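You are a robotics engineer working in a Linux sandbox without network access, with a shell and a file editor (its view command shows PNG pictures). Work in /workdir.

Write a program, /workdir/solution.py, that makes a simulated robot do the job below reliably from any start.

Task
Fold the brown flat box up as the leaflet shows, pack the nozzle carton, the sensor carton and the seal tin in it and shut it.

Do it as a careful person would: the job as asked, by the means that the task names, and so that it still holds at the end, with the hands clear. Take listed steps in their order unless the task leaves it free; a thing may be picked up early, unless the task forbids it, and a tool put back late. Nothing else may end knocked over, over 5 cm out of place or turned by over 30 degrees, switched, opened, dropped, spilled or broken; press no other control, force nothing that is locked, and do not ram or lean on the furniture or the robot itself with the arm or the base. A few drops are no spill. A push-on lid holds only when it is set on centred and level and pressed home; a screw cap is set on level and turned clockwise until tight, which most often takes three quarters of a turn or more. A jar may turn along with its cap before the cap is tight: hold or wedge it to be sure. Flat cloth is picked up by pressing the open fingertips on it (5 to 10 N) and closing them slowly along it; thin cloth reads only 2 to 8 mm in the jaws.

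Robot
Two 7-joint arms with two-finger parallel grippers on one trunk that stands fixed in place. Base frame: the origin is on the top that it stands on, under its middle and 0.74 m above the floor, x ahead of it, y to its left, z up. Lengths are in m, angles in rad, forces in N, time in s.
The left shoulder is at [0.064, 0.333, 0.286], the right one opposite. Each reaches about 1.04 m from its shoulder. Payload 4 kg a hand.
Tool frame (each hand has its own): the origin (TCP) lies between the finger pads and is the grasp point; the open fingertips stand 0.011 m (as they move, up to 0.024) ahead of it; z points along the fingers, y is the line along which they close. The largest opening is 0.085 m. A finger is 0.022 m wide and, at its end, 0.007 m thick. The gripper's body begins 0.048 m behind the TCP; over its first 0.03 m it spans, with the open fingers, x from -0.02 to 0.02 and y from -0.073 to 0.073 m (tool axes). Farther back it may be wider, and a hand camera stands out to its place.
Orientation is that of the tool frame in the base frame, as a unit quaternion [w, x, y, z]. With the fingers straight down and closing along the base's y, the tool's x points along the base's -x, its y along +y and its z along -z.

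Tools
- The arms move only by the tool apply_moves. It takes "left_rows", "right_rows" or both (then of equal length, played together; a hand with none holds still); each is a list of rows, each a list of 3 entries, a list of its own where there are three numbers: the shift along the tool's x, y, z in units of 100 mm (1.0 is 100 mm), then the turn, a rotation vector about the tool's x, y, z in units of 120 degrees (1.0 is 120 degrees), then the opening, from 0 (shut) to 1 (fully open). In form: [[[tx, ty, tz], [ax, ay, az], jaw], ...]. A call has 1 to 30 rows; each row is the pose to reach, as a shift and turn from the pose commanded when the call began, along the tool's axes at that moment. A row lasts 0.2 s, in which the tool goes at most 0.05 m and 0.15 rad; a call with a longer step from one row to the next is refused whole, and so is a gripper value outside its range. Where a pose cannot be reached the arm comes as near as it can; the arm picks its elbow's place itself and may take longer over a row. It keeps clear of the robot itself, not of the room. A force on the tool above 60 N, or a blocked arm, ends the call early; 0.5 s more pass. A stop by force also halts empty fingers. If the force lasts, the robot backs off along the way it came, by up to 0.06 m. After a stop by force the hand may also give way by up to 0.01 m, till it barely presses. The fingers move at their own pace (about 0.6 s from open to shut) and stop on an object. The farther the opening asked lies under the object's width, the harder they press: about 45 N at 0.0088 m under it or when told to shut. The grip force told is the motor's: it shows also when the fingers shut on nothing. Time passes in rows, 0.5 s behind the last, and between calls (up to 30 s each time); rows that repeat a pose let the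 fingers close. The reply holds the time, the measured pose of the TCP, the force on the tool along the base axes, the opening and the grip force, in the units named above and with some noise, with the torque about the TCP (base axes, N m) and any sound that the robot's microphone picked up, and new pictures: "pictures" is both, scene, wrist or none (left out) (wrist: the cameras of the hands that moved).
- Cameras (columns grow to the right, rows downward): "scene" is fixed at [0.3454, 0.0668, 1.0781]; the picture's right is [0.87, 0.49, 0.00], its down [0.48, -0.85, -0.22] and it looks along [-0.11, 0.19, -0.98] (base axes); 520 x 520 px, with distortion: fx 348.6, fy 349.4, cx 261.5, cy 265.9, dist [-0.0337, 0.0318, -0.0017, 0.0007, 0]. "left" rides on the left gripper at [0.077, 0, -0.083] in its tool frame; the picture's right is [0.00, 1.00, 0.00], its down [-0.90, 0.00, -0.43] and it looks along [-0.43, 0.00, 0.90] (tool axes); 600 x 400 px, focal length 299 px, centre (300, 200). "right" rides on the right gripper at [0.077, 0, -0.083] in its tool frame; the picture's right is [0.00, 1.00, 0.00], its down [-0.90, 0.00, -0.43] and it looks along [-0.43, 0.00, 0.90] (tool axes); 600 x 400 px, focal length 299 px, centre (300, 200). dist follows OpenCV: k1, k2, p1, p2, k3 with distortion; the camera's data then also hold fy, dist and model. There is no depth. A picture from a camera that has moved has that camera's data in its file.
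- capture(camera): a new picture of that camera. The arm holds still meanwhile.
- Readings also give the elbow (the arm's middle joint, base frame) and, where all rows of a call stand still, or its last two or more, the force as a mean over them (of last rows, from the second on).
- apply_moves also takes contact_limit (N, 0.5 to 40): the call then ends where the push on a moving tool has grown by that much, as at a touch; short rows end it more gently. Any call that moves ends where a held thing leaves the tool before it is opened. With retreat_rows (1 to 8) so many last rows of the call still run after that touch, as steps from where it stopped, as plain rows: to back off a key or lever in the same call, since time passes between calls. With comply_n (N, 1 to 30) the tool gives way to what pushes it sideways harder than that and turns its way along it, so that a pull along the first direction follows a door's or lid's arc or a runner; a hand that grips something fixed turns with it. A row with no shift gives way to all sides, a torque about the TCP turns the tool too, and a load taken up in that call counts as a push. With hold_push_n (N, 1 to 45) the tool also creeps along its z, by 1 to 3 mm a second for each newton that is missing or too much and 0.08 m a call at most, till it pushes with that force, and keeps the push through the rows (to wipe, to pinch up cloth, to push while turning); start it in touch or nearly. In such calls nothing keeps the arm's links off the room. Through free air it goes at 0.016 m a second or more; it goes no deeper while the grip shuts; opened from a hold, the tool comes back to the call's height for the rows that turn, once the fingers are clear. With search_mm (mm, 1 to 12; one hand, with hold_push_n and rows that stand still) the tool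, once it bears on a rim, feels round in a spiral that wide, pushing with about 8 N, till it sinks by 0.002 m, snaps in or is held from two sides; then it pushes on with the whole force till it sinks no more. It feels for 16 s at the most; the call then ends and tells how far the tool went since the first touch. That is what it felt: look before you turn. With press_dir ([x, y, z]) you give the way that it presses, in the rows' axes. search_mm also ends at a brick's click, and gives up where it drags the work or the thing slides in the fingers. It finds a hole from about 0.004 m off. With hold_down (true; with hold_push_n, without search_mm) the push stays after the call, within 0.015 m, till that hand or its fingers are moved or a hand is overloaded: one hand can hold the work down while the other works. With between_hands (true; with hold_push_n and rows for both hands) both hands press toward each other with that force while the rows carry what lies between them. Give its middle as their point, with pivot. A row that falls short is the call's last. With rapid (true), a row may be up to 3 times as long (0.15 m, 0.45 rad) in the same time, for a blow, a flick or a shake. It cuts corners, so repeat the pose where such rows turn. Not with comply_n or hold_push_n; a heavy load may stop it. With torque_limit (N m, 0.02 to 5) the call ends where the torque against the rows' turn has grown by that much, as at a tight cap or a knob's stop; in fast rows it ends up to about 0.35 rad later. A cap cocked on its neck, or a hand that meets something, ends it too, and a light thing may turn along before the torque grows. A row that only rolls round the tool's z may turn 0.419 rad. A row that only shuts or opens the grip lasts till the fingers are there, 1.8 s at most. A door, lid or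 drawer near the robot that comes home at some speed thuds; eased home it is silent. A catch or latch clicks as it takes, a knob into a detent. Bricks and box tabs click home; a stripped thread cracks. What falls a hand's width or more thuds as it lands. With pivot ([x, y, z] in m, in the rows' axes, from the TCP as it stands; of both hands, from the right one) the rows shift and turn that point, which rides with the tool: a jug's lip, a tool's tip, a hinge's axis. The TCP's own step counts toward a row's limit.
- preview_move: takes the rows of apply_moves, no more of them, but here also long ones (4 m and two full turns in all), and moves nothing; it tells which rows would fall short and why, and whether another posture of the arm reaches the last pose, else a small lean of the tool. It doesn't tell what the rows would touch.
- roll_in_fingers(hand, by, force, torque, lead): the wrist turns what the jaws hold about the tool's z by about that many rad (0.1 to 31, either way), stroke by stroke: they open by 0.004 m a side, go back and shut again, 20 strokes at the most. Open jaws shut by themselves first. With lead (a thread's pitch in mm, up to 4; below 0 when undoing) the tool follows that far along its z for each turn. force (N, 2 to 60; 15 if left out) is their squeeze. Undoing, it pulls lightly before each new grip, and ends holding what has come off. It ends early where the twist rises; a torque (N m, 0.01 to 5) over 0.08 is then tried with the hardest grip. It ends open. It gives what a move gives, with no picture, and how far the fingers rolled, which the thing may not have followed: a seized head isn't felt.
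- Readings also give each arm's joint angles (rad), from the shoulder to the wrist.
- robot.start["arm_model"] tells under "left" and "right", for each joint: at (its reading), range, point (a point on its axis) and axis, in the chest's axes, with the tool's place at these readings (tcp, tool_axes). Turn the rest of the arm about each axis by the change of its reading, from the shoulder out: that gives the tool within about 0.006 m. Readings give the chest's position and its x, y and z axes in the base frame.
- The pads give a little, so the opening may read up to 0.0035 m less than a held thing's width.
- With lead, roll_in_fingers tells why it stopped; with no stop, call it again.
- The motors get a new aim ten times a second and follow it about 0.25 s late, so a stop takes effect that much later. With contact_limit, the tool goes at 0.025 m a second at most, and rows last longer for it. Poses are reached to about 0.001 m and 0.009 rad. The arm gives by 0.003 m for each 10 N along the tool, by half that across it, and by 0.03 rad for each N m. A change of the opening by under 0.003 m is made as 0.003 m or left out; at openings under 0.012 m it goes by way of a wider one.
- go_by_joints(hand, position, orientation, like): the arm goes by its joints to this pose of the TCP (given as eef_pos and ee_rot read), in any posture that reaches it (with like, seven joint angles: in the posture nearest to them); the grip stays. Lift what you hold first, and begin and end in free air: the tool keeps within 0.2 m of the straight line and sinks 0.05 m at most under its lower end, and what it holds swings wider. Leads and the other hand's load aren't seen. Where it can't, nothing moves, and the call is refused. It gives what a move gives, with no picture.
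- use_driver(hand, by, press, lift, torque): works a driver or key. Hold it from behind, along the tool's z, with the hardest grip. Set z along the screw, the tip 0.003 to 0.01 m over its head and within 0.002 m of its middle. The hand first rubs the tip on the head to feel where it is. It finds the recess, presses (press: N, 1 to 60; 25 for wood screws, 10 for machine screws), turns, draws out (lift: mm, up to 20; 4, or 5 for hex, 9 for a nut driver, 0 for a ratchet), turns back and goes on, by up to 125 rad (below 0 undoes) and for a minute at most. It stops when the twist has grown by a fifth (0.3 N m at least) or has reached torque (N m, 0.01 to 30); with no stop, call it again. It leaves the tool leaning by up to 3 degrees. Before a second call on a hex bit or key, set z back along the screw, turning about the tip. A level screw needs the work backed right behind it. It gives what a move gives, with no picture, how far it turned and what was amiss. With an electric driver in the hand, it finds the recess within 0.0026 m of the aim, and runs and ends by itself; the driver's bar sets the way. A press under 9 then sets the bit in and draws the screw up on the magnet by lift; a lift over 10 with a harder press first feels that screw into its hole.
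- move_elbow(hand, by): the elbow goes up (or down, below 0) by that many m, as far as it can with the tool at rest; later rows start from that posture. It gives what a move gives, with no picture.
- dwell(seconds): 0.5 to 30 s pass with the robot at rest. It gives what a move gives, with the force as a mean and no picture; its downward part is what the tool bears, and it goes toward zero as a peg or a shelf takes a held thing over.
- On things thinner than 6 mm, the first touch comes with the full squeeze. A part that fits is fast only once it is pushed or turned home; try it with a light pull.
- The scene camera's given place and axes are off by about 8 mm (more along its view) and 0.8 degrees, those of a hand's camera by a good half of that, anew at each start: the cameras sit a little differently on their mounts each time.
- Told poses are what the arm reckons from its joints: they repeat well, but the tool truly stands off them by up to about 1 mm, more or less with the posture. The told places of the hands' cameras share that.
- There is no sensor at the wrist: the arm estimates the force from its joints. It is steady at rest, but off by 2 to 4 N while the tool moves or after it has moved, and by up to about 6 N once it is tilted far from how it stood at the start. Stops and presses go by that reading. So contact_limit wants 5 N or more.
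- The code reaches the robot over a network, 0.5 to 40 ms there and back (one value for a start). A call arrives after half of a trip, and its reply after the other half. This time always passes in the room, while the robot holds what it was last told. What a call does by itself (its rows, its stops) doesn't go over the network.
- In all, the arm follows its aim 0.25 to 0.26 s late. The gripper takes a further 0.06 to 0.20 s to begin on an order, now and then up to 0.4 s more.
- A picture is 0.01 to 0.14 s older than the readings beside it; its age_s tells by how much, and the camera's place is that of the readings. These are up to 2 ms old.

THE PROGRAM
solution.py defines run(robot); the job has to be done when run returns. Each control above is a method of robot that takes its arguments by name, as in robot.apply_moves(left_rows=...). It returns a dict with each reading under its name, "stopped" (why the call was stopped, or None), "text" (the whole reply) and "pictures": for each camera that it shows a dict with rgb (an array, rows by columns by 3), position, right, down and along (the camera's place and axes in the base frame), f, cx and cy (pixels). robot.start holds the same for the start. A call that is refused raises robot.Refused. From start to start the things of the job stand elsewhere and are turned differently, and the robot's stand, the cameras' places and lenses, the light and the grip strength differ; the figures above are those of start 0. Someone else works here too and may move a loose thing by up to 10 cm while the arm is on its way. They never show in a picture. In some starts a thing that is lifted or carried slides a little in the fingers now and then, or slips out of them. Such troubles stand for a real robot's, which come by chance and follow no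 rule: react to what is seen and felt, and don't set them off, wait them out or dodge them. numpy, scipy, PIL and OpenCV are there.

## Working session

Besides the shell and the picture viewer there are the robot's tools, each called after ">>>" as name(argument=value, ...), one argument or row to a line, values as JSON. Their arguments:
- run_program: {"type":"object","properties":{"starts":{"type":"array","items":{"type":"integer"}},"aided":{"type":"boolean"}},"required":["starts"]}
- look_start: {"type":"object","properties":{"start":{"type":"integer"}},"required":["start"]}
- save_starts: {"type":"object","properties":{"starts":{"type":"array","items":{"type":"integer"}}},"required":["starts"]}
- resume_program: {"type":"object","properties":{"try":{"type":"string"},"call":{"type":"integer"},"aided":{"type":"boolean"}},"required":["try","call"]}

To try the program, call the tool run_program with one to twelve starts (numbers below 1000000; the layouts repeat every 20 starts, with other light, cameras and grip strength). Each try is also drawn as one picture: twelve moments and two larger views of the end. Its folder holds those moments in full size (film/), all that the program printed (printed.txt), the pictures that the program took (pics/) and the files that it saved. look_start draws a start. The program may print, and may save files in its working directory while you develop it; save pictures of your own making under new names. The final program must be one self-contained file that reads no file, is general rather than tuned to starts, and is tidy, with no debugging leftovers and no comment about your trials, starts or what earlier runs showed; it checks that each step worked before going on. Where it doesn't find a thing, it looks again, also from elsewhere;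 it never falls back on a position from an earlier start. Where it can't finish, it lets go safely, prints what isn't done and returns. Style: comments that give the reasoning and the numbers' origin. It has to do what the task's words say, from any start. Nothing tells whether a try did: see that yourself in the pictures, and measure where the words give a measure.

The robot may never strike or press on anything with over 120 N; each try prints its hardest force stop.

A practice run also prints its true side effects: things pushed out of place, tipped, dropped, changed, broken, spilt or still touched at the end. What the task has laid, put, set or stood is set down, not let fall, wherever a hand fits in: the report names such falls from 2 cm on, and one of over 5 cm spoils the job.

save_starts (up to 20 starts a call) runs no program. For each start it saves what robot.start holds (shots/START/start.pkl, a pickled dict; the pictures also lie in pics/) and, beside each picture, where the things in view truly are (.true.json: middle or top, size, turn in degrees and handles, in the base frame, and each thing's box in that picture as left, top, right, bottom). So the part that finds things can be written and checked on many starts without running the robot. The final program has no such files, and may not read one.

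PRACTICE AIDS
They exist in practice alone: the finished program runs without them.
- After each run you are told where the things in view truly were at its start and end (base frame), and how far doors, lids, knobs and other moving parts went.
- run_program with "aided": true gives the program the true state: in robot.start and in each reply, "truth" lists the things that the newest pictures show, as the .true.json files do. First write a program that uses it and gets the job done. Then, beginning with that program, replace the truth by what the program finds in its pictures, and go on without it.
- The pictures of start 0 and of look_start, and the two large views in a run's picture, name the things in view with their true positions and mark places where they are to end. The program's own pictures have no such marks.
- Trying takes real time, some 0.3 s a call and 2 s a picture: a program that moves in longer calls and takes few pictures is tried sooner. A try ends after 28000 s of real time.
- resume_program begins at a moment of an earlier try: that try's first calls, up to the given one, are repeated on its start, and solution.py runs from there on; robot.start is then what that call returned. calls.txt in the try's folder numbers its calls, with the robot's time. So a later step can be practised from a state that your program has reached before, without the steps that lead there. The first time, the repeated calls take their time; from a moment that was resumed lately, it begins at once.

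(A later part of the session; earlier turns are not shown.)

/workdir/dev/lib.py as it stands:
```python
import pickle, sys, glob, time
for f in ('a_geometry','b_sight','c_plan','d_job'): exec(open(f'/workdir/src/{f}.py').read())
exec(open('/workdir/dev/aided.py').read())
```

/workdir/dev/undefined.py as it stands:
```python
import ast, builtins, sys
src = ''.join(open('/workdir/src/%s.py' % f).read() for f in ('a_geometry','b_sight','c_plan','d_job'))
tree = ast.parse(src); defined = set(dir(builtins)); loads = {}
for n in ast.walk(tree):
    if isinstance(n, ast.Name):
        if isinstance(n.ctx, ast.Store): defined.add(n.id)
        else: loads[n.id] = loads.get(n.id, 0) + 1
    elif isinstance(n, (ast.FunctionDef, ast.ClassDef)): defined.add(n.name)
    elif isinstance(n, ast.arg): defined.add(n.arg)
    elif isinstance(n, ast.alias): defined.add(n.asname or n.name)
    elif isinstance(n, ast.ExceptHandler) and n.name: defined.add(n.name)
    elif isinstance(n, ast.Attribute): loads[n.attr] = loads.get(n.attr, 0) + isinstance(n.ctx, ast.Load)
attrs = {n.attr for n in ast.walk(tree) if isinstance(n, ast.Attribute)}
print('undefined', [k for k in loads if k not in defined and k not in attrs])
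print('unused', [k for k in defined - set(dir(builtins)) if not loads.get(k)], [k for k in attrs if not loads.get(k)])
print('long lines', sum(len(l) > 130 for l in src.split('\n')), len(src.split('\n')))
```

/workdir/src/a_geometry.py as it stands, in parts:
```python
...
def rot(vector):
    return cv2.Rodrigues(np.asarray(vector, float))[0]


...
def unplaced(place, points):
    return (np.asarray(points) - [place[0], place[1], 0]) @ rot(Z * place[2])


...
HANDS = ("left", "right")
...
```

```bash
cd /workdir && python - <<'E'
exec(open('/workdir/dev/lib.py').read())
T=pickle.load(open('runs/081_start69/trace.pkl','rb'))
for t in T:
    if 200<=t['n']<=222 and 'right_eef_pos' in t:
        for h in HANDS:
            if h+'_rows' in t['kw']:
                w,x,y,z=t[h+'_ee_rot']; Rm=Rotation.from_quat([x,y,z,w]).as_matrix(); pl=t['place']; Q=rot(-Z*pl[2])
                print(t['n'],t['tag'],h[0],np.round(t[h+'_eef_pos'],3),'box',(unplaced(pl,np.array(t[h+'_eef_pos']))*1000).round(),'z',(Q@Rm[:,2]).round(2),'x',(Q@Rm[:,0]).round(2),'el',np.round(t[h+'_elbow'],2),np.round(t[h+'_contact_force']), len(t['kw'][h+'_rows']), t[h+'_finger_gap'], t['stopped'])
E
cat runs/081_start69/printed.txt | cut -c1-150 | sed -n 4,14p; ls runs/081_start69/pics | sed -n 30,80p | tr '\n' ' '
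```

```text
200 look l [ 0.087 -0.119  0.32 ] box [ 52.  49. 320.] z [-0.21  0.02 -0.98] x [-0.97  0.11  0.21] el [0.02 0.22 0.69] [ 0. -0. -1.] 2 0.0852 None
202 look l [ 0.207 -0.078  0.32 ] box [-35. -43. 320.] z [-0.  0. -1.] x [-0.99  0.11  0.  ] el [0.07 0.2  0.68] [-1.  1. -0.] 4 0.0852 None
204 front ear- l [ 0.175 -0.08   0.32 ] box [-11. -26. 320.] z [-0.  0. -1.] x [-0.61  0.79  0.  ] el [0.07 0.21 0.69] [ 0.  1. -1.] 6 0.0604 None
205 front ear- l [ 0.148 -0.08   0.32 ] box [ 13. -13. 320.] z [-0.  0. -1.] x [-0.  1.  0.] el [0.07 0.22 0.69] [ 0.  0. -0.] 5 0.0604 None
207 front ear- l [ 0.149 -0.081  0.021] box [ 12. -12.  21.] z [ 0.  0. -1.] x [-0.  1.  0.] el [0.1  0.06 0.61] [ 0.  4. 18.] 14 0.0624 None
208 front ear- l [ 0.149 -0.081  0.021] box [ 12. -12.  21.] z [ 0.    0.01 -1.  ] x [-0.    1.    0.01] el [0.1  0.06 0.61] [ 0.  6. 26.] 2 0.0632 None
209 front ear- r [ 0.332 -0.269  0.32 ] box [-237.   70.  320.] z [ 0.12 -0.07 -0.99] x [-0.98 -0.17 -0.11] el [ 0.05 -0.34  0.71] [-1. -1.  0.] 10 0.0504 None
210 front ear- r [ 0.301 -0.096  0.321] box [-130.  -69.  321.] z [ 0.28 -0.02 -0.96] x [-0.21 -0.98 -0.04] el [ 0.12 -0.31  0.7 ] [-1. -1.  1.] 10 0.0504 None
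211 front ear- r [ 0.294 -0.065  0.32 ] box [-109.  -94.  320.] z [ 0.31  0.   -0.95] x [ 0. -1. -0.] el [ 0.14 -0.29  0.7 ] [-3.  0.  0.] 2 0.0504 None
213 front ear- r [ 0.226 -0.033  0.039] box [-34. -91.  39.] z [ 0.3  -0.01 -0.95] x [ 0.01 -1.    0.01] el [ 0.27 -0.19  0.62] [-2. -0.  0.] 30 0.0144 stopped in row 28 (left hand): the force on the tool passed its limit at 60 N (the readings are from after the stop); the commanded pose is now the measured one
214 front ear- r [ 0.226 -0.033  0.039] box [-34. -91.  39.] z [ 0.3  -0.01 -0.95] x [ 0.01 -1.    0.01] el [ 0.27 -0.19  0.63] [-2. -0.  0.] 1 0.0264 None
215 front ear- r [ 0.226 -0.034  0.32 ] box [-34. -90. 320.] z [ 0.3  -0.01 -0.95] x [ 0.   -1.    0.01] el [ 0.11 -0.3   0.7 ] [-3. -0.  1.] 8 0.0264 None
216 front ear- l [ 0.149 -0.082  0.02 ] box [ 11. -12.  20.] z [ 0.    0.01 -1.  ] x [-0.    1.    0.01] el [0.1  0.06 0.61] [1. 1. 0.] 1 0.072 None
217 front ear- l [ 0.15  -0.083  0.319] box [ 10. -11. 319.] z [ 0.    0.01 -1.  ] x [-0.    1.    0.01] el [0.07 0.22 0.69] [-1.  1. -1.] 9 0.072 None
218 look r [ 0.341 -0.461  0.319] box [-335.  234.  319.] z [ 0.01 -0.   -1.  ] x [-0.94 -0.34 -0.  ] el [ 0.06 -0.34  0.71] [-1. -0.  0.] 21 0.0264 None
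219 look l [ 0.122 -0.094  0.319] box [ 29.  12. 319.] z [-0.09 -0.   -1.  ] x [-0.62  0.79  0.05] el [0.05 0.22 0.69] [ 0.  0. -2.] 5 0.0848 None
220 look l [ 0.091 -0.112  0.319] box [ 49.  42. 319.] z [-0.18  0.02 -0.98] x [-0.95  0.24  0.18] el [0.03 0.23 0.69] [ 1.  1. -2.] 5 0.0848 None
221 look l [ 0.084 -0.117  0.319] box [ 53.  50. 319.] z [-0.2   0.02 -0.98] x [-0.97  0.12  0.2 ] el [0.03 0.23 0.69] [ 1.  0. -0.] 1 0.0848 None
#122 slide[185 -125 182] 
#158 side+(l5) s+=83 fe+=-44 be+=-44 
#174 slide[155 -75 145] s+=90 
#203 side-(r4) s-=86 fe-=-42 be-=-42 
   !! #213 stopped in row 28 (left hand): the force on the tool passed its limit at 60 N (the readings are from after the stop); the commande
Looking again: stopped in row 28 (left hand): the force on the tool passed its limit at 60 N (the readings are from after the stop).
#224 fear-(r10) fe-=44 
#257 fear-(l12) s-=92 fe-=95 
#276 slide[200 -50 173] 
#299 bear-(r16) s-=86 be-=92 
#322 fear+(l9) fe+=100 
064_left.png 069_left.json 069_left.png 072_left.json 072_left.png 081_left.json 081_left.png 093_left.json 093_left.png 097_left.json 097_left.png 107_left.json 107_left.png 120_left.json 120_left.png 122_left.json 122_left.png 133_left.json 133_left.png 144_left.json 144_left.png 146_left.json 146_left.png 151_right.json 151_right.png 160_left.json 160_left.png 186_right.json 186_right.png 189_right.json 189_right.png 194_left.json 194_left.png 204_left.json 204_left.png 207_left.json 207_left.png 211_left.json 211_left.png 216_right.json 216_right.png 238_left.json 238_left.png 240_left.json 240_left.png 243_left.json 243_left.png 250_right.json 250_right.png 261_left.json 261_left.png 
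```

```bash
cd /workdir && cat src/a_geometry.py src/b_sight.py src/c_plan.py src/d_job.py > solution.py && python dev/undefined.py; python -c "import solution; print('ok')"; wc solution.py; grep -n -i "#.*\b\(trial\|tried\|runs\?\|starts\|earlier\|test\|debug\|truth\|practice\)\b\|\"\"\".*\b\(trial\|runs\|starts\|earlier\|test\|debug\|truth\|practice\)\b\|open(\|pickle\|print(" solution.py; sed -n 1,40p solution.py; cp solution.py final_a.py
```

```text
undefined []
unused ['__init__', 'run', '_'] []
long lines 0 2332
ok
  2331  15524 120563 solution.py
437:                print(f"The {hand} elbow stays where it is: {refusal}")
459:            print(f"The {hand} arm keeps its posture: {refusal}")
1382:            # The forearms run from the wrists toward their bases, and may neither cross nor pass the other wrist.
1773:            print(f"The {hand} hand looks from as near as it gets.")
1901:            print(f"The {name} does not lie where it was put.")
2316:                print(f"Looking again: {snag}.")
2324:        print("The box is folded, packed and shut.")
2326:        print(f"Not done, since {reason}. Left to do: {', '.join(sum(job.due(), []))}.")
2331:            print(f"The hands are not clear: {snag}.")
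"""Folds a flat mailer box up, packs three things in it and shuts it, with two arms and their hand cameras.

The order is the leaflet's: side walls up, the four ears in, front wall up, inner wall rolled in till
its tabs click, the lid's wings and flap up; then the things go in, and the lid is shut with wings and
flap inside. One hand holds the box down while the other folds. After each step a model of the box
is fitted to new pictures, and the next step is whichever the measured folds still call for; so a
step that did not hold is done again. Where the arms have no room for a step, the box is slid first.
"""
import re
from collections import Counter, namedtuple
from contextlib import suppress
from functools import cached_property, lru_cache, partial
from itertools import combinations, product

import cv2
import numpy as np
from scipy.optimize import least_squares, minimize
from scipy.sparse import coo_matrix
from scipy.sparse.csgraph import dijkstra
from scipy.spatial import cKDTree
from scipy.spatial.transform import Rotation

rad = np.radians
X, Y, Z = np.eye(3)


class Snag(Exception):
    """A step did not go as planned; the hands back off and it is tried again."""


class OutOfReach(Snag):
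    """An arm fell short of a pose."""


class GiveUp(Exception):
    """The job cannot be finished."""


def unit(v):
    v = np.asarray(v, float)
```

>>> run_program(
  starts=[84,85,87,97,99,89,88,80,81,82,90,93],
)

```text
start 84: the program ran to its end; ended at 1715 s after 838 calls; force stops 0; side effects: none; picture: runs/082_start84/film.png
truly, at the start (base frame, m): brown flat box middle [0.154, 0.076, 0.002], turned -179.0 degrees; nozzle carton middle [0.256, 0.361, 0.01], turned -96.0 degrees; brown flat box inside top [0.154, 0.074, 0.003], turned -179.0 degrees; sensor carton middle [0.161, -0.355, 0.01], turned 72.0 degrees; leaflet middle [0.433, 0.003, 0.133], turned -103.0 degrees; brown flat box left side middle [0.266, 0.078, 0.002], turned to 0.0 degrees (shut 90.0, open 0.0); brown flat box left back ear middle [0.267, -0.028, 0.002], turned to 0.0 degrees (shut 90.0, open 0.0); brown flat box left front ear middle [0.264, 0.185, 0.002], turned to -0.0 degrees (shut 90.0, open 0.0); brown flat box left lid wing middle [0.258, -0.133, 0.002], turned to 0.0 degrees (shut 90.0, open 0.0); brown flat box back wall middle [0.156, -0.03, 0.002], turned to -0.0 degrees (shut 90.0, open 0.0); brown flat box front wall middle [0.153, 0.182, 0.002], turned to -0.0 degrees (shut 90.0, open 0.0); brown flat box wall top middle [0.153, 0.21, 0.002], turned to -0.0 degrees (shut 90.0, open 0.0); brown flat box inner wall middle [0.152, 0.238, 0.002], turned to 0.0 degrees (shut 90.0, open 0.0); brown flat box lid middle [0.157, -0.131, 0.002], turned to 0.0 degrees (shut 90.0, open 0.0); brown flat box right side middle [0.043, 0.075, 0.002], turned to 0.0 degrees (shut 90.0, open 0.0); brown flat box right back ear middle [0.045, -0.031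, 0.002], turned to 0.0 degrees (shut 90.0, open 0.0)
truly, at the end (base frame, m): brown flat box lid middle [0.2, -0.083, 0.052], turned to 91.6 degrees (shut 90.0, open 0.0); brown flat box left lid wing middle [0.28, -0.079, 0.033], turned to 94.1 degrees (shut 90.0, open 0.0); brown flat box back wall middle [0.2, -0.159, 0.026], turned to 87.6 degrees (shut 90.0, open 0.0); brown flat box left side middle [0.286, -0.076, 0.026], turned to 90.0 degrees (shut 90.0, open 0.0); leaflet middle [0.433, 0.003, 0.133], turned -103.0 degrees; brown flat box wall top middle [0.199, 0.003, 0.051], turned to 80.7 degrees (shut 90.0, open 0.0); brown flat box right lid wing middle [0.119, -0.08, 0.033], turned to 94.4 degrees (shut 90.0, open 0.0); brown flat box lid flap middle [0.199, -0.006, 0.033], turned to 88.0 degrees (shut 90.0, open 0.0); brown flat box inner wall middle [0.199, -0.001, 0.027], turned to 98.3 degrees (shut 90.0, open 0.0); brown flat box right side middle [0.114, -0.076, 0.026], turned to 91.3 degrees (shut 90.0, open 0.0); brown flat box front wall middle [0.199, 0.006, 0.026], turned to 89.5 degrees (shut 90.0, open 0.0)
truly, parts that move: brown flat box left side turns from 90 (shut) to 0 (open) degrees: 0 at the start, 0 to 161 on the way, 90 at the end; brown flat box left back ear turns from 90 (shut) to 0 (open) degrees: 0 at the start, -78.9 to 162.4 on the way, 91.6 at the end; brown flat box left front ear turns from 90 (shut) to 0 (open) degrees: -0 at the start, -78.9 to 159.4 on the way, 89.6 at the end; brown flat box left lid wing turns from 90 (shut) to 0 (open) degrees: 0 at the start, 0 to 160.8 on the way, 94.1 at the end; brown flat box back wall turns from 90 (shut) to 0 (open) degrees: -0 at the start, -0.2 to 90.6 on the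 way, 87.6 at the end; brown flat box front wall turns from 90 (shut) to 0 (open) degrees: -0 at the start, -0.1 to 90.3 on the way, 89.5 at the end; brown flat box wall top turns from 90 (shut) to 0 (open) degrees: -0 at the start, -0.3 to 92 on the way, 80.7 at the end; brown flat box inner wall turns from 90 (shut) to 0 (open) degrees: 0 at the start, 0 to 110.2 on the way, 98.3 at the end
Looking again: the left hand did not reach its pose.
Looking again: the left hand did not reach its pose.
Looking again: the left hand did not reach its pose.
Looking again: the left hand did not reach its pose.
Looking again: the left hand did not reach its pose.
Looking again: the left hand did not reach its pose.
Looking again: the left hand did not reach its pose.
Looking again: the left hand did not reach its pose.
Looking again: the left hand did not reach its pose.
Looking again: the left hand did not reach its pose.
Looking again: the left hand did not reach its pose.
Looking again: the left hand did not reach its pose.
The left arm keeps its posture: it found no way there; nothing moved
The box is folded, packed and shut.

start 85: the program ran to its end; ended at 1323 s after 666 calls; force stops 0; side effects: none; picture: runs/082_start85/film.png
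truly, at the start (base frame, m): brown flat box middle [0.085, 0.169, 0.002], turned -171.0 degrees; nozzle carton middle [0.32, 0.326, 0.01], turned 71.0 degrees; brown flat box inside top [0.086, 0.167, 0.003], turned -171.0 degrees; leaflet middle [0.432, 0.002, 0.133], turned -108.0 degrees; brown flat box left back ear middle [0.211, 0.081, 0.002], turned to 0.0 degrees (shut 90.0, open 0.0); brown flat box left lid wing middle [0.217, -0.024, 0.002], turned to 0.0 degrees (shut 90.0, open 0.0); brown flat box left side middle [0.195, 0.186, 0.002], turned to 0.0 degrees (shut 90.0, open 0.0); brown flat box back wall middle [0.101, 0.064, 0.002], turned to -0.0 degrees (shut 90.0, open 0.0); brown flat box lid middle [0.117, -0.036, 0.002], turned to 0.0 degrees (shut 90.0, open 0.0); brown flat box left front ear middle [0.179, 0.292, 0.002], turned to -0.0 degrees (shut 90.0, open 0.0)
truly, at the end (base frame, m): brown flat box middle [0.185, -0.026, 0.002], turned -180.0 degrees; brown flat box lid middle [0.185, -0.033, 0.052], turned to 91.4 degrees (shut 90.0, open 0.0); brown flat box back wall middle [0.185, -0.109, 0.026], turned to 87.8 degrees (shut 90.0, open 0.0); brown flat box left lid wing middle [0.266, -0.029, 0.033], turned to 94.8 degrees (shut 90.0, open 0.0); brown flat box left side middle [0.272, -0.026, 0.026], turned to 89.8 degrees (shut 90.0, open 0.0); brown flat box right lid wing middle [0.105, -0.03, 0.033], turned to 95.1 degrees (shut 90.0, open 0.0); brown flat box wall top middle [0.185, 0.052, 0.051], turned to 81.7 degrees (shut 90.0, open 0.0); brown flat box right side middle [0.099, -0.026, 0.026], turned to 91.4 degrees (shut 90.0, open 0.0); leaflet middle [0.432, 0.002, 0.133], turned -108.0 degrees; brown flat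 box inner wall middle [0.185, 0.049, 0.027], turned to 97.3 degrees (shut 90.0, open 0.0); brown flat box front wall middle [0.185, 0.056, 0.026], turned to 89.5 degrees (shut 90.0, open 0.0)
truly, parts that move: brown flat box left back ear turns from 90 (shut) to 0 (open) degrees: 0 at the start, -77.6 to 165.4 on the way, 93.1 at the end; brown flat box left lid wing turns from 90 (shut) to 0 (open) degrees: 0 at the start, 0 to 162 on the way, 94.8 at the end; brown flat box left side turns from 90 (shut) to 0 (open) degrees: 0 at the start, 0 to 160.6 on the way, 89.8 at the end; brown flat box back wall turns from 90 (shut) to 0 (open) degrees: -0 at the start, -0.3 to 90.7 on the way, 87.8 at the end; brown flat box lid turns from 90 (shut) to 0 (open) degrees: 0 at the start, -0.5 to 91.4 on the way, 91.4 at the end; brown flat box left front ear turns from 90 (shut) to 0 (open) degrees: -0 at the start, -77.6 to 161.1 on the way, 89.6 at the end; brown flat box lid flap turns from 90 (shut) to 0 (open) degrees: 0 at the start, -0.1 to 115 on the way, 88.2 at the end; brown flat box wall top turns from 90 (shut) to 0 (open) degrees: -0 at the start, -0.1 to 92.7 on the way, 81.7 at the end
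The box is folded, packed and shut.

start 87: the program ran to its end; ended at 1675 s after 826 calls; force stops 0; side effects: none; picture: runs/082_start87/film.png
truly, at the start (base frame, m): brown flat box middle [0.079, -0.152, 0.002], turned 177.0 degrees; nozzle carton middle [0.252, 0.242, 0.01], turned -10.0 degrees; brown flat box inside top [0.079, -0.154, 0.003], turned 177.0 degrees; sensor carton middle [0.145, -0.624, 0.01], turned 179.0 degrees; seal tin middle [-0.003, 0.165, 0.01], turned 97.0 degrees; leaflet middle [0.415, -0.102, 0.133], turned -72.0 degrees; brown flat box left front ear middle [0.196, -0.051, 0.002], turned to -0.0 degrees (shut 90.0, open 0.0); brown flat box left side middle [0.19, -0.158, 0.002], turned to 0.0 degrees (shut 90.0, open 0.0); brown flat box left lid wing middle [0.169, -0.367, 0.002], turned to 0.0 degrees (shut 90.0, open 0.0)
truly, at the end (base frame, m): brown flat box middle [0.245, -0.301, 0.002], turned 159.0 degrees; nozzle carton middle [0.283, -0.305, 0.013], turned 159.0 degrees; brown flat box inside top [0.245, -0.302, 0.003], turned 159.0 degrees; sensor carton middle [0.244, -0.351, 0.013], turned -21.0 degrees; seal tin middle [0.209, -0.277, 0.013], turned 49.0 degrees; brown flat box wall top middle [0.273, -0.227, 0.051], turned to 81.3 degrees (shut 90.0, open 0.0); brown flat box lid middle [0.243, -0.307, 0.051], turned to 91.6 degrees (shut 90.0, open 0.0); brown flat box lid flap middle [0.27, -0.235, 0.032], turned to 88.0 degrees (shut 90.0, open 0.0); brown flat box left lid wing middle [0.319, -0.332, 0.033], turned to 95.7 degrees (shut 90.0, open 0.0); brown flat box inner wall middle [0.272, -0.231, 0.027], turned to 97.7 degrees (shut 90.0, open 0.0); brown flat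 box front wall middle [0.274, -0.224, 0.026], turned to 89.5 degrees (shut 90.0, open 0.0); brown flat box left side middle [0.327, -0.331, 0.026], turned to 89.4 degrees (shut 90.0, open 0.0); leaflet middle [0.415, -0.102, 0.133], turned -72.0 degrees; brown flat box right lid wing middle [0.169, -0.276, 0.033], turned to 95.3 degrees (shut 90.0, open 0.0); brown flat box left back ear middle [0.274, -0.394, 0.026], turned to 92.1 degrees (shut 90.0, open 0.0); brown flat box right side middle [0.165, -0.27, 0.026], turned to 90.5 degrees (shut 90.0, open 0.0)
truly, parts that move: brown flat box left front ear turns from 90 (shut) to 0 (open) degrees: -0 at the start, -72.8 to 165.8 on the way, 89.6 at the end; brown flat box left side turns from 90 (shut) to 0 (open) degrees: 0 at the start, 0 to 160.6 on the way, 89.4 at the end; brown flat box left lid wing turns from 90 (shut) to 0 (open) degrees: 0 at the start, 0 to 162.4 on the way, 95.7 at the end; brown flat box left back ear turns from 90 (shut) to 0 (open) degrees: 0 at the start, -77.5 to 164.4 on the way, 92.1 at the end; brown flat box lid flap turns from 90 (shut) to 0 (open) degrees: 0 at the start, -0.1 to 113.4 on the way, 88 at the end; brown flat box lid turns from 90 (shut) to 0 (open) degrees: 0 at the start, -0.4 to 91.6 on the way, 91.6 at the end; brown flat box back wall turns from 90 (shut) to 0 (open) degrees: -0 at the start, -0.2 to 90.7 on the way, 87.7 at the end; brown flat box front wall turns from 90 (shut) to 0 (open) degrees: -0 at the start, -0 to 90.6 on the way, 89.5 at the end
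Looking again: a finger met something on its way down to the nozzle carton.
The box is folded, packed and shut.

start 97: the program ran to its end; ended at 1139 s after 580 calls; force stops 0; side effects: none; picture: runs/082_start97/film.png
truly, at the start (base frame, m): brown flat box middle [0.171, 0.07, 0.002], turned 167.0 degrees; nozzle carton middle [0.308, 0.299, 0.01], turned 36.0 degrees; brown flat box inside top [0.171, 0.068, 0.003], turned 167.0 degrees; seal tin middle [0.243, 0.417, 0.01], turned 5.0 degrees; leaflet middle [0.497, 0.003, 0.133], turned -83.0 degrees; brown flat box left side middle [0.279, 0.044, 0.002], turned to 0.0 degrees (shut 90.0, open 0.0); brown flat box left back ear middle [0.255, -0.059, 0.002], turned to 0.0 degrees (shut 90.0, open 0.0); brown flat box left front ear middle [0.304, 0.149, 0.002], turned to -0.0 degrees (shut 90.0, open 0.0); brown flat box left lid wing middle [0.221, -0.158, 0.002], turned to 0.0 degrees (shut 90.0, open 0.0); brown flat box back wall middle [0.147, -0.034, 0.002], turned to -0.0 degrees (shut 90.0, open 0.0); brown flat box front wall middle [0.196, 0.173, 0.002], turned to -0.0 degrees (shut 90.0, open 0.0); brown flat box wall top middle [0.202, 0.2, 0.002], turned to -0.0 degrees (shut 90.0, open 0.0); brown flat box inner wall middle [0.208, 0.227, 0.002], turned to 0.0 degrees (shut 90.0, open 0.0); brown flat box lid middle [0.123, -0.132, 0.002], turned to 0.0 degrees (shut 90.0, open 0.0); brown flat box right side middle [0.063, 0.095, 0.002], turned to 0.0 degrees (shut 90.0, open 0.0); brown flat box right back ear middle [0.039, -0.008, 0.002], turned to 0.0 degrees (shut 90.0, open 0.0)
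truly, at the end (base frame, m): brown flat box middle [0.275, -0.002, 0.002], turned 166.0 degrees; brown flat box lid middle [0.274, -0.008, 0.052], turned to 91.4 degrees (shut 90.0, open 0.0); brown flat box wall top middle [0.294, 0.074, 0.051], turned to 81.3 degrees (shut 90.0, open 0.0); brown flat box left lid wing middle [0.352, -0.025, 0.033], turned to 95.1 degrees (shut 90.0, open 0.0); brown flat box lid flap middle [0.292, 0.067, 0.033], turned to 88.2 degrees (shut 90.0, open 0.0); brown flat box left side middle [0.359, -0.023, 0.026], turned to 90.3 degrees (shut 90.0, open 0.0); brown flat box back wall middle [0.255, -0.082, 0.026], turned to 87.7 degrees (shut 90.0, open 0.0); brown flat box right lid wing middle [0.196, 0.015, 0.033], turned to 93.4 degrees (shut 90.0, open 0.0); brown flat box inner wall middle [0.294, 0.071, 0.027], turned to 97.8 degrees (shut 90.0, open 0.0); leaflet middle [0.497, 0.003, 0.133], turned -83.0 degrees; brown flat box front wall middle [0.295, 0.078, 0.026], turned to 89.5 degrees (shut 90.0, open 0.0); brown flat box right side middle [0.192, 0.019, 0.026], turned to 90.8 degrees (shut 90.0, open 0.0)
truly, parts that move: brown flat box left side turns from 90 (shut) to 0 (open) degrees: 0 at the start, 0 to 159.3 on the way, 90.3 at the end; brown flat box left back ear turns from 90 (shut) to 0 (open) degrees: 0 at the start, -67.1 to 162.2 on the way, 93.2 at the end; brown flat box left front ear turns from 90 (shut) to 0 (open) degrees: -0 at the start, -73.7 to 160.6 on the way, 89.6 at the end; brown flat box left lid wing turns from 90 (shut) to 0 (open) degrees: 0 at the start, 0 to 162.3 on the way, 95.1 at the end; brown flat box back wall turns from 90 (shut) to 0 (open) degrees: -0 at the start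, -0.3 to 90.7 on the way, 87.7 at the end; brown flat box front wall turns from 90 (shut) to 0 (open) degrees: -0 at the start, -0.1 to 90.5 on the way, 89.5 at the end; brown flat box wall top turns from 90 (shut) to 0 (open) degrees: -0 at the start, -0 to 97.3 on the way, 81.3 at the end; brown flat box inner wall turns from 90 (shut) to 0 (open) degrees: 0 at the start, 0 to 110.3 on the way, 97.8 at the end
Looking again: the nozzle carton is not in the fingers.
The box is folded, packed and shut.

start 99: the program ran to its end; ended at 1408 s after 687 calls; force stops 0; side effects: none; picture: runs/082_start99/film.png
truly, at the start (base frame, m): brown flat box middle [0.138, 0.144, 0.002], turned -170.0 degrees; nozzle carton middle [0.234, 0.364, 0.01], turned 148.0 degrees; brown flat box inside top [0.138, 0.142, 0.003], turned -170.0 degrees; sensor carton middle [0.29, -0.267, 0.01], turned -81.0 degrees; seal tin middle [0.17, 0.496, 0.01], turned -26.0 degrees; leaflet middle [0.435, 0.078, 0.133], turned -77.0 degrees; brown flat box left back ear middle [0.266, 0.06, 0.002], turned to 0.0 degrees (shut 90.0, open 0.0); brown flat box left lid wing middle [0.274, -0.045, 0.002], turned to 0.0 degrees (shut 90.0, open 0.0); brown flat box left side middle [0.247, 0.164, 0.002], turned to 0.0 degrees (shut 90.0, open 0.0); brown flat box back wall middle [0.157, 0.039, 0.002], turned to -0.0 degrees (shut 90.0, open 0.0); brown flat box left front ear middle [0.228, 0.269, 0.002], turned to -0.0 degrees (shut 90.0, open 0.0); brown flat box lid middle [0.175, -0.06, 0.002], turned to 0.0 degrees (shut 90.0, open 0.0); brown flat box lid flap middle [0.192, -0.155, 0.002], turned to 0.0 degrees (shut 90.0, open 0.0)
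truly, at the end (base frame, m): brown flat box middle [0.237, 0.021, 0.002], turned 179.0 degrees; brown flat box back wall middle [0.236, -0.061, 0.026], turned to 87.6 degrees (shut 90.0, open 0.0); brown flat box lid middle [0.237, 0.014, 0.05], turned to 92.5 degrees (shut 90.0, open 0.0); brown flat box left lid wing middle [0.317, 0.016, 0.032], turned to 97.3 degrees (shut 90.0, open 0.0); brown flat box left side middle [0.324, 0.02, 0.026], turned to 90.1 degrees (shut 90.0, open 0.0); brown flat box right lid wing middle [0.156, 0.019, 0.031], turned to 94.0 degrees (shut 90.0, open 0.0); leaflet middle [0.435, 0.078, 0.133], turned -77.0 degrees; brown flat box wall top middle [0.238, 0.1, 0.051], turned to 81.4 degrees (shut 90.0, open 0.0); brown flat box right side middle [0.151, 0.023, 0.026], turned to 91.3 degrees (shut 90.0, open 0.0); brown flat box lid flap middle [0.238, 0.092, 0.03], turned to 87.2 degrees (shut 90.0, open 0.0); brown flat box inner wall middle [0.238, 0.096, 0.027], turned to 97.7 degrees (shut 90.0, open 0.0); brown flat box front wall middle [0.239, 0.103, 0.026], turned to 89.5 degrees (shut 90.0, open 0.0)
truly, parts that move: brown flat box left back ear turns from 90 (shut) to 0 (open) degrees: 0 at the start, -77.8 to 160.3 on the way, 91.8 at the end; brown flat box left lid wing turns from 90 (shut) to 0 (open) degrees: 0 at the start, 0 to 166 on the way, 97.3 at the end; brown flat box left side turns from 90 (shut) to 0 (open) degrees: 0 at the start, 0 to 160.7 on the way, 90.1 at the end; brown flat box back wall turns from 90 (shut) to 0 (open) degrees: -0 at the start, -0.2 to 90.6 on the way, 87.6 at the end; brown flat box left front ear turns from 90 (shut) to 0 (open) degrees: -0 at the start, -77.9 to 159.1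 on the way, 89.6 at the end; brown flat box lid turns from 90 (shut) to 0 (open) degrees: 0 at the start, -0.3 to 92.5 on the way, 92.5 at the end; brown flat box lid flap turns from 90 (shut) to 0 (open) degrees: 0 at the start, -0.1 to 114.3 on the way, 87.2 at the end; brown flat box inner wall turns from 90 (shut) to 0 (open) degrees: 0 at the start, 0 to 109.7 on the way, 97.7 at the end
The box is folded, packed and shut.

start 89: the program ran to its end; ended at 1407 s after 744 calls; force stops 0; side effects: none; picture: runs/082_start89/film.png
truly, at the start (base frame, m): brown flat box middle [0.153, -0.007, 0.002], turned -173.0 degrees; nozzle carton middle [0.187, 0.333, 0.01], turned -164.0 degrees; brown flat box inside top [0.153, -0.009, 0.003], turned -173.0 degrees; sensor carton middle [0.31, -0.507, 0.01], turned 53.0 degrees; seal tin middle [0.104, 0.237, 0.01], turned -148.0 degrees; leaflet middle [0.439, 0.006, 0.133], turned -87.0 degrees; brown flat box left front ear middle [0.251, 0.113, 0.002], turned to -0.0 degrees (shut 90.0, open 0.0); brown flat box left back ear middle [0.275, -0.099, 0.002], turned to 0.0 degrees (shut 90.0, open 0.0); brown flat box left lid wing middle [0.277, -0.204, 0.002], turned to 0.0 degrees (shut 90.0, open 0.0); brown flat box left side middle [0.264, 0.006, 0.002], turned to 0.0 degrees (shut 90.0, open 0.0); brown flat box inner wall middle [0.135, 0.154, 0.002], turned to 0.0 degrees (shut 90.0, open 0.0); brown flat box wall top middle [0.138, 0.126, 0.002], turned to -0.0 degrees (shut 90.0, open 0.0); brown flat box front wall middle [0.141, 0.099, 0.002], turned to -0.0 degrees (shut 90.0, open 0.0); brown flat box lid middle [0.177, -0.213, 0.002], turned to 0.0 degrees (shut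 90.0, open 0.0); brown flat box back wall middle [0.165, -0.112, 0.002], turned to -0.0 degrees (shut 90.0, open 0.0); brown flat box lid flap middle [0.188, -0.309, 0.002], turned to 0.0 degrees (shut 90.0, open 0.0)
truly, at the end (base frame, m): brown flat box inside top [0.245, -0.079, 0.003], turned -180.0 degrees; brown flat box lid middle [0.245, -0.084, 0.051], turned to 91.9 degrees (shut 90.0, open 0.0); brown flat box right lid wing middle [0.165, -0.081, 0.032], turned to 95.4 degrees (shut 90.0, open 0.0); brown flat box right side middle [0.159, -0.077, 0.026], turned to 90.3 degrees (shut 90.0, open 0.0); brown flat box wall top middle [0.245, 0.002, 0.051], turned to 81.4 degrees (shut 90.0, open 0.0); brown flat box back wall middle [0.245, -0.16, 0.026], turned to 87.5 degrees (shut 90.0, open 0.0); brown flat box lid flap middle [0.245, -0.007, 0.032], turned to 87.7 degrees (shut 90.0, open 0.0); brown flat box inner wall middle [0.245, -0.002, 0.027], turned to 97.6 degrees (shut 90.0, open 0.0); brown flat box front wall middle [0.245, 0.005, 0.026], turned to 89.5 degrees (shut 90.0, open 0.0); brown flat box left lid wing middle [0.326, -0.08, 0.032], turned to 93.0 degrees (shut 90.0, open 0.0); brown flat box left side middle [0.331, -0.077, 0.026], turned to 91.4 degrees (shut 90.0, open 0.0); leaflet middle [0.439, 0.006, 0.133], turned -87.0 degrees
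truly, parts that move: brown flat box left front ear turns from 90 (shut) to 0 (open) degrees: -0 at the start, -78.5 to 160.7 on the way, 89.6 at the end; brown flat box left back ear turns from 90 (shut) to 0 (open) degrees: 0 at the start, -78.5 to 155.9 on the way, 90.7 at the end; brown flat box left lid wing turns from 90 (shut) to 0 (open) degrees: 0 at the start, 0 to 159.1 on the way, 93 at the end; brown flat box left side turns from 90 (shut) to 0 (open) degrees: 0 at the start, 0 to 160.9 on the way, 91.4 at the end; brown flat box inner wall turns from 90 (shut) to 0 (open) degrees: 0 at the start, 0 to 110.1 on the way, 97.6 at the end; brown flat box wall top turns from 90 (shut) to 0 (open) degrees: -0 at the start, -0.1 to 91.8 on the way, 81.4 at the end; brown flat box front wall turns from 90 (shut) to 0 (open) degrees: -0 at the start, -0.1 to 90.5 on the way, 89.5 at the end; brown flat box lid turns from 90 (shut) to 0 (open) degrees: 0 at the start, -0.3 to 91.9 on the way, 91.9 at the end
Looking again: the seal tin is not in the fingers.
Looking again: the holding hand did not come down on the card.
The box is folded, packed and shut.

start 88: the program ran to its end; ended at 1226 s after 610 calls; force stops 0; side effects: none; picture: runs/082_start88/film.png
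truly, at the start (base frame, m): brown flat box middle [0.178, -0.04, 0.002], turned 150.0 degrees; nozzle carton middle [0.153, 0.32, 0.01], turned 114.0 degrees; brown flat box inside top [0.177, -0.042, 0.003], turned 150.0 degrees; sensor carton middle [0.241, -0.569, 0.01], turned -87.0 degrees; leaflet middle [0.482, -0.116, 0.133], turned -90.0 degrees; brown flat box left front ear middle [0.328, -0.003, 0.002], turned to -0.0 degrees (shut 90.0, open 0.0); brown flat box inner wall middle [0.259, 0.099, 0.002], turned to 0.0 degrees (shut 90.0, open 0.0); brown flat box wall top middle [0.246, 0.076, 0.002], turned to -0.0 degrees (shut 90.0, open 0.0); brown flat box front wall middle [0.232, 0.052, 0.002], turned to -0.0 degrees (shut 90.0, open 0.0); brown flat box left side middle [0.274, -0.096, 0.002], turned to 0.0 degrees (shut 90.0, open 0.0); brown flat box left back ear middle [0.221, -0.187, 0.002], turned to 0.0 degrees (shut 90.0, open 0.0); brown flat box left lid wing middle [0.159, -0.273, 0.002], turned to 0.0 degrees (shut 90.0, open 0.0); brown flat box right front ear middle [0.136, 0.109, 0.002], turned to -0.0 degrees (shut 90.0, open 0.0); brown flat box right side middle [0.082, 0.016, 0.002], turned to 0.0 degrees (shut 90.0, open 0.0)
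truly, at the end (base frame, m): brown flat box lid middle [0.276, -0.033, 0.051], turned to 92.2 degrees (shut 90.0, open 0.0); brown flat box left lid wing middle [0.355, -0.02, 0.032], turned to 96.0 degrees (shut 90.0, open 0.0); leaflet middle [0.482, -0.116, 0.133], turned -90.0 degrees; brown flat box wall top middle [0.265, 0.052, 0.051], turned to 81.2 degrees (shut 90.0, open 0.0); brown flat box left side middle [0.36, -0.015, 0.026], turned to 91.4 degrees (shut 90.0, open 0.0); brown flat box back wall middle [0.285, -0.108, 0.026], turned to 87.5 degrees (shut 90.0, open 0.0); brown flat box lid flap middle [0.266, 0.044, 0.031], turned to 87.4 degrees (shut 90.0, open 0.0); brown flat box inner wall middle [0.266, 0.048, 0.027], turned to 97.9 degrees (shut 90.0, open 0.0); brown flat box right lid wing middle [0.195, -0.039, 0.032], turned to 94.7 degrees (shut 90.0, open 0.0); brown flat box front wall middle [0.265, 0.055, 0.026], turned to 89.5 degrees (shut 90.0, open 0.0); brown flat box right side middle [0.189, -0.036, 0.026], turned to 90.1 degrees (shut 90.0, open 0.0)
truly, parts that move: brown flat box left front ear turns from 90 (shut) to 0 (open) degrees: -0 at the start, -78.8 to 165.2 on the way, 89.6 at the end; brown flat box inner wall turns from 90 (shut) to 0 (open) degrees: 0 at the start, 0 to 109.8 on the way, 97.9 at the end; brown flat box wall top turns from 90 (shut) to 0 (open) degrees: -0 at the start, -0.1 to 93.4 on the way, 81.2 at the end; brown flat box front wall turns from 90 (shut) to 0 (open) degrees: -0 at the start, -0.1 to 90.4 on the way, 89.5 at the end; brown flat box left side turns from 90 (shut) to 0 (open) degrees: 0 at the start, 0 to 161.2 on the way, 91.4 at the end; brown flat box left back ear turns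 from 90 (shut) to 0 (open) degrees: 0 at the start, -78.8 to 159.3 on the way, 91.6 at the end; brown flat box left lid wing turns from 90 (shut) to 0 (open) degrees: 0 at the start, 0 to 164 on the way, 96 at the end; brown flat box right front ear turns from 90 (shut) to 0 (open) degrees: -0 at the start, -77.3 to 161.4 on the way, 89.6 at the end
Looking again: stopped in row 13 (right hand): the held thing left the tool.
The box is folded, packed and shut.

start 80: the program ran to its end; ended at 1250 s after 610 calls; force stops 0; side effects: none; picture: runs/082_start80/film.png
truly, at the start (base frame, m): brown flat box middle [0.106, 0.165, 0.002], turned 18.0 degrees; nozzle carton middle [0.138, -0.198, 0.01], turned -15.0 degrees; brown flat box inside top [0.105, 0.166, 0.003], turned 18.0 degrees; sensor carton middle [0.255, 0.532, 0.01], turned -88.0 degrees; seal tin middle [0.135, -0.084, 0.01], turned -75.0 degrees; brown flat box right front ear middle [0.245, 0.097, 0.002], turned to -0.0 degrees (shut 90.0, open 0.0); brown flat box inner wall middle [0.156, 0.011, 0.002], turned to 0.0 degrees (shut 90.0, open 0.0); brown flat box wall top middle [0.147, 0.037, 0.002], turned to -0.0 degrees (shut 90.0, open 0.0); brown flat box front wall middle [0.139, 0.064, 0.002], turned to -0.0 degrees (shut 90.0, open 0.0); brown flat box right side middle [0.211, 0.199, 0.002], turned to 0.0 degrees (shut 90.0, open 0.0)
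truly, at the end (base frame, m): brown flat box middle [0.241, -0.047, 0.002], turned -1.0 degrees; nozzle carton middle [0.208, -0.056, 0.013], turned 179.0 degrees; brown flat box inside top [0.241, -0.045, 0.003], turned -1.0 degrees; sensor carton middle [0.226, 0.0, 0.013], turned 180.0 degrees; seal tin middle [0.283, -0.058, 0.013], turned 76.0 degrees; brown flat box back wall middle [0.241, 0.036, 0.026], turned to 87.6 degrees (shut 90.0, open 0.0); brown flat box right back ear middle [0.3, 0.031, 0.025], turned to 89.9 degrees (shut 90.0, open 0.0); brown flat box left back ear middle [0.182, 0.031, 0.026], turned to 91.3 degrees (shut 90.0, open 0.0); brown flat box lid middle [0.241, -0.04, 0.051], turned to 92.2 degrees (shut 90.0, open 0.0); brown flat box right lid wing middle [0.321, -0.044, 0.032], turned to 96.2 degrees (shut 90.0, open 0.0); brown flat box right side middle [0.327, -0.048, 0.026], turned to 91.3 degrees (shut 90.0, open 0.0); brown flat box left lid wing middle [0.16, -0.042, 0.032], turned to 95.2 degrees (shut 90.0, open 0.0); brown flat box left side middle [0.154, -0.046, 0.026], turned to 90.0 degrees (shut 90.0, open 0.0); brown flat box wall top middle [0.24, -0.125, 0.051], turned to 81.1 degrees (shut 90.0, open 0.0); brown flat box lid flap middle [0.24, -0.117, 0.031], turned to 87.4 degrees (shut 90.0, open 0.0); brown flat box inner wall middle [0.24, -0.122, 0.027], turned to 98.0 degrees (shut 90.0, open 0.0)
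truly, parts that move: brown flat box right front ear turns from 90 (shut) to 0 (open) degrees: -0 at the start, -76.9 to 162.7 on the way, 89.6 at the end; brown flat box inner wall turns from 90 (shut) to 0 (open) degrees: 0 at the start, -0.2 to 109.2 on the way, 98 at the end; brown flat box wall top turns from 90 (shut) to 0 (open) degrees: -0 at the start, -0 to 89.9 on the way, 81.1 at the end; brown flat box front wall turns from 90 (shut) to 0 (open) degrees: -0 at the start, -0.1 to 90 on the way, 89.5 at the end; brown flat box right side turns from 90 (shut) to 0 (open) degrees: 0 at the start, 0 to 160.4 on the way, 91.3 at the end; brown flat box right lid wing turns from 90 (shut) to 0 (open) degrees: 0 at the start, 0 to 164 on the way, 96.2 at the end; brown flat box right back ear turns from 90 (shut) to 0 (open) degrees: 0 at the start, -76.9 to 153.9 on the way, 89.9 at the end; brown flat box back wall turns from 90 (shut) to 0 (open) degrees: -0 at the start, -2.1 to 90.5 on the way, 87.6 at the end
Looking again: stopped in row 1 (left hand): the held thing left the tool.
Looking again: stopped in row 13 (left hand): the held thing left the tool.
The box is folded, packed and shut.

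start 81: the program ran to its end; ended at 1180 s after 575 calls; force stops 0; side effects: none; picture: runs/082_start81/film.png
truly, at the start (base frame, m): brown flat box middle [0.157, -0.115, 0.002], turned 172.0 degrees; nozzle carton middle [0.138, 0.181, 0.01], turned -83.0 degrees; brown flat box inside top [0.157, -0.117, 0.003], turned 172.0 degrees; sensor carton middle [0.113, -0.604, 0.01], turned -140.0 degrees; seal tin middle [0.224, 0.233, 0.01], turned 17.0 degrees; leaflet middle [0.478, -0.135, 0.133], turned -93.0 degrees; brown flat box left lid wing middle [0.229, -0.337, 0.002], turned to 0.0 degrees (shut 90.0, open 0.0); brown flat box left side middle [0.267, -0.13, 0.002], turned to 0.0 degrees (shut 90.0, open 0.0); brown flat box lid flap middle [0.116, -0.416, 0.002], turned to 0.0 degrees (shut 90.0, open 0.0)
truly, at the end (base frame, m): brown flat box inside top [0.275, -0.08, 0.003], turned 180.0 degrees; brown flat box lid middle [0.275, -0.085, 0.051], turned to 92.1 degrees (shut 90.0, open 0.0); brown flat box wall top middle [0.275, 0.0, 0.051], turned to 81.2 degrees (shut 90.0, open 0.0); brown flat box right lid wing middle [0.195, -0.082, 0.032], turned to 95.4 degrees (shut 90.0, open 0.0); brown flat box right side middle [0.189, -0.078, 0.026], turned to 90.1 degrees (shut 90.0, open 0.0); brown flat box lid flap middle [0.275, -0.008, 0.031], turned to 87.6 degrees (shut 90.0, open 0.0); brown flat box inner wall middle [0.275, -0.003, 0.027], turned to 97.9 degrees (shut 90.0, open 0.0); brown flat box front wall middle [0.275, 0.004, 0.026], turned to 89.5 degrees (shut 90.0, open 0.0); brown flat box back wall middle [0.275, -0.161, 0.026], turned to 87.6 degrees (shut 90.0, open 0.0); brown flat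 box left lid wing middle [0.355, -0.082, 0.032], turned to 95.8 degrees (shut 90.0, open 0.0); brown flat box left side middle [0.361, -0.078, 0.026], turned to 90.8 degrees (shut 90.0, open 0.0); leaflet middle [0.478, -0.135, 0.133], turned -93.0 degrees
truly, parts that move: brown flat box left lid wing turns from 90 (shut) to 0 (open) degrees: 0 at the start, 0 to 163.5 on the way, 95.8 at the end; brown flat box left side turns from 90 (shut) to 0 (open) degrees: 0 at the start, 0 to 160.7 on the way, 90.8 at the end; brown flat box lid flap turns from 90 (shut) to 0 (open) degrees: 0 at the start, 0 to 114.9 on the way, 87.6 at the end; brown flat box left back ear turns from 90 (shut) to 0 (open) degrees: 0 at the start, -78.2 to 159.5 on the way, 92 at the end; brown flat box lid turns from 90 (shut) to 0 (open) degrees: 0 at the start, -0.5 to 92.1 on the way, 92.1 at the end; brown flat box inner wall turns from 90 (shut) to 0 (open) degrees: 0 at the start, 0 to 108.8 on the way, 97.9 at the end; brown flat box wall top turns from 90 (shut) to 0 (open) degrees: -0 at the start, -0.1 to 96.2 on the way, 81.2 at the end; brown flat box front wall turns from 90 (shut) to 0 (open) degrees: -0 at the start, -0.1 to 90.5 on the way, 89.5 at the end
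The box is folded, packed and shut.

start 82: the program ran to its end; ended at 1135 s after 546 calls; force stops 0; side effects: none; picture: runs/082_start82/film.png
truly, at the start (base frame, m): brown flat box middle [0.218, -0.082, 0.002], turned -4.0 degrees; nozzle carton middle [0.22, -0.401, 0.01], turned 21.0 degrees; brown flat box inside top [0.218, -0.08, 0.003], turned -4.0 degrees; seal tin middle [0.001, -0.168, 0.01], turned 114.0 degrees; brown flat box right front ear middle [0.321, -0.198, 0.002], turned to -0.0 degrees (shut 90.0, open 0.0); brown flat box right back ear middle [0.337, 0.015, 0.002], turned to 0.0 degrees (shut 90.0, open 0.0); brown flat box right lid wing middle [0.335, 0.12, 0.002], turned to 0.0 degrees (shut 90.0, open 0.0); brown flat box right side middle [0.329, -0.091, 0.002], turned to 0.0 degrees (shut 90.0, open 0.0); brown flat box inner wall middle [0.206, -0.243, 0.002], turned to 0.0 degrees (shut 90.0, open 0.0); brown flat box wall top middle [0.208, -0.216, 0.002], turned to -0.0 degrees (shut 90.0, open 0.0); brown flat box front wall middle [0.21, -0.188, 0.002], turned to -0.0 degrees (shut 90.0, open 0.0); brown flat box back wall middle [0.227, 0.024, 0.002], turned to -0.0 degrees (shut 90.0, open 0.0); brown flat box lid middle [0.234, 0.125, 0.002], turned to 0.0 degrees (shut 90.0, open 0.0)
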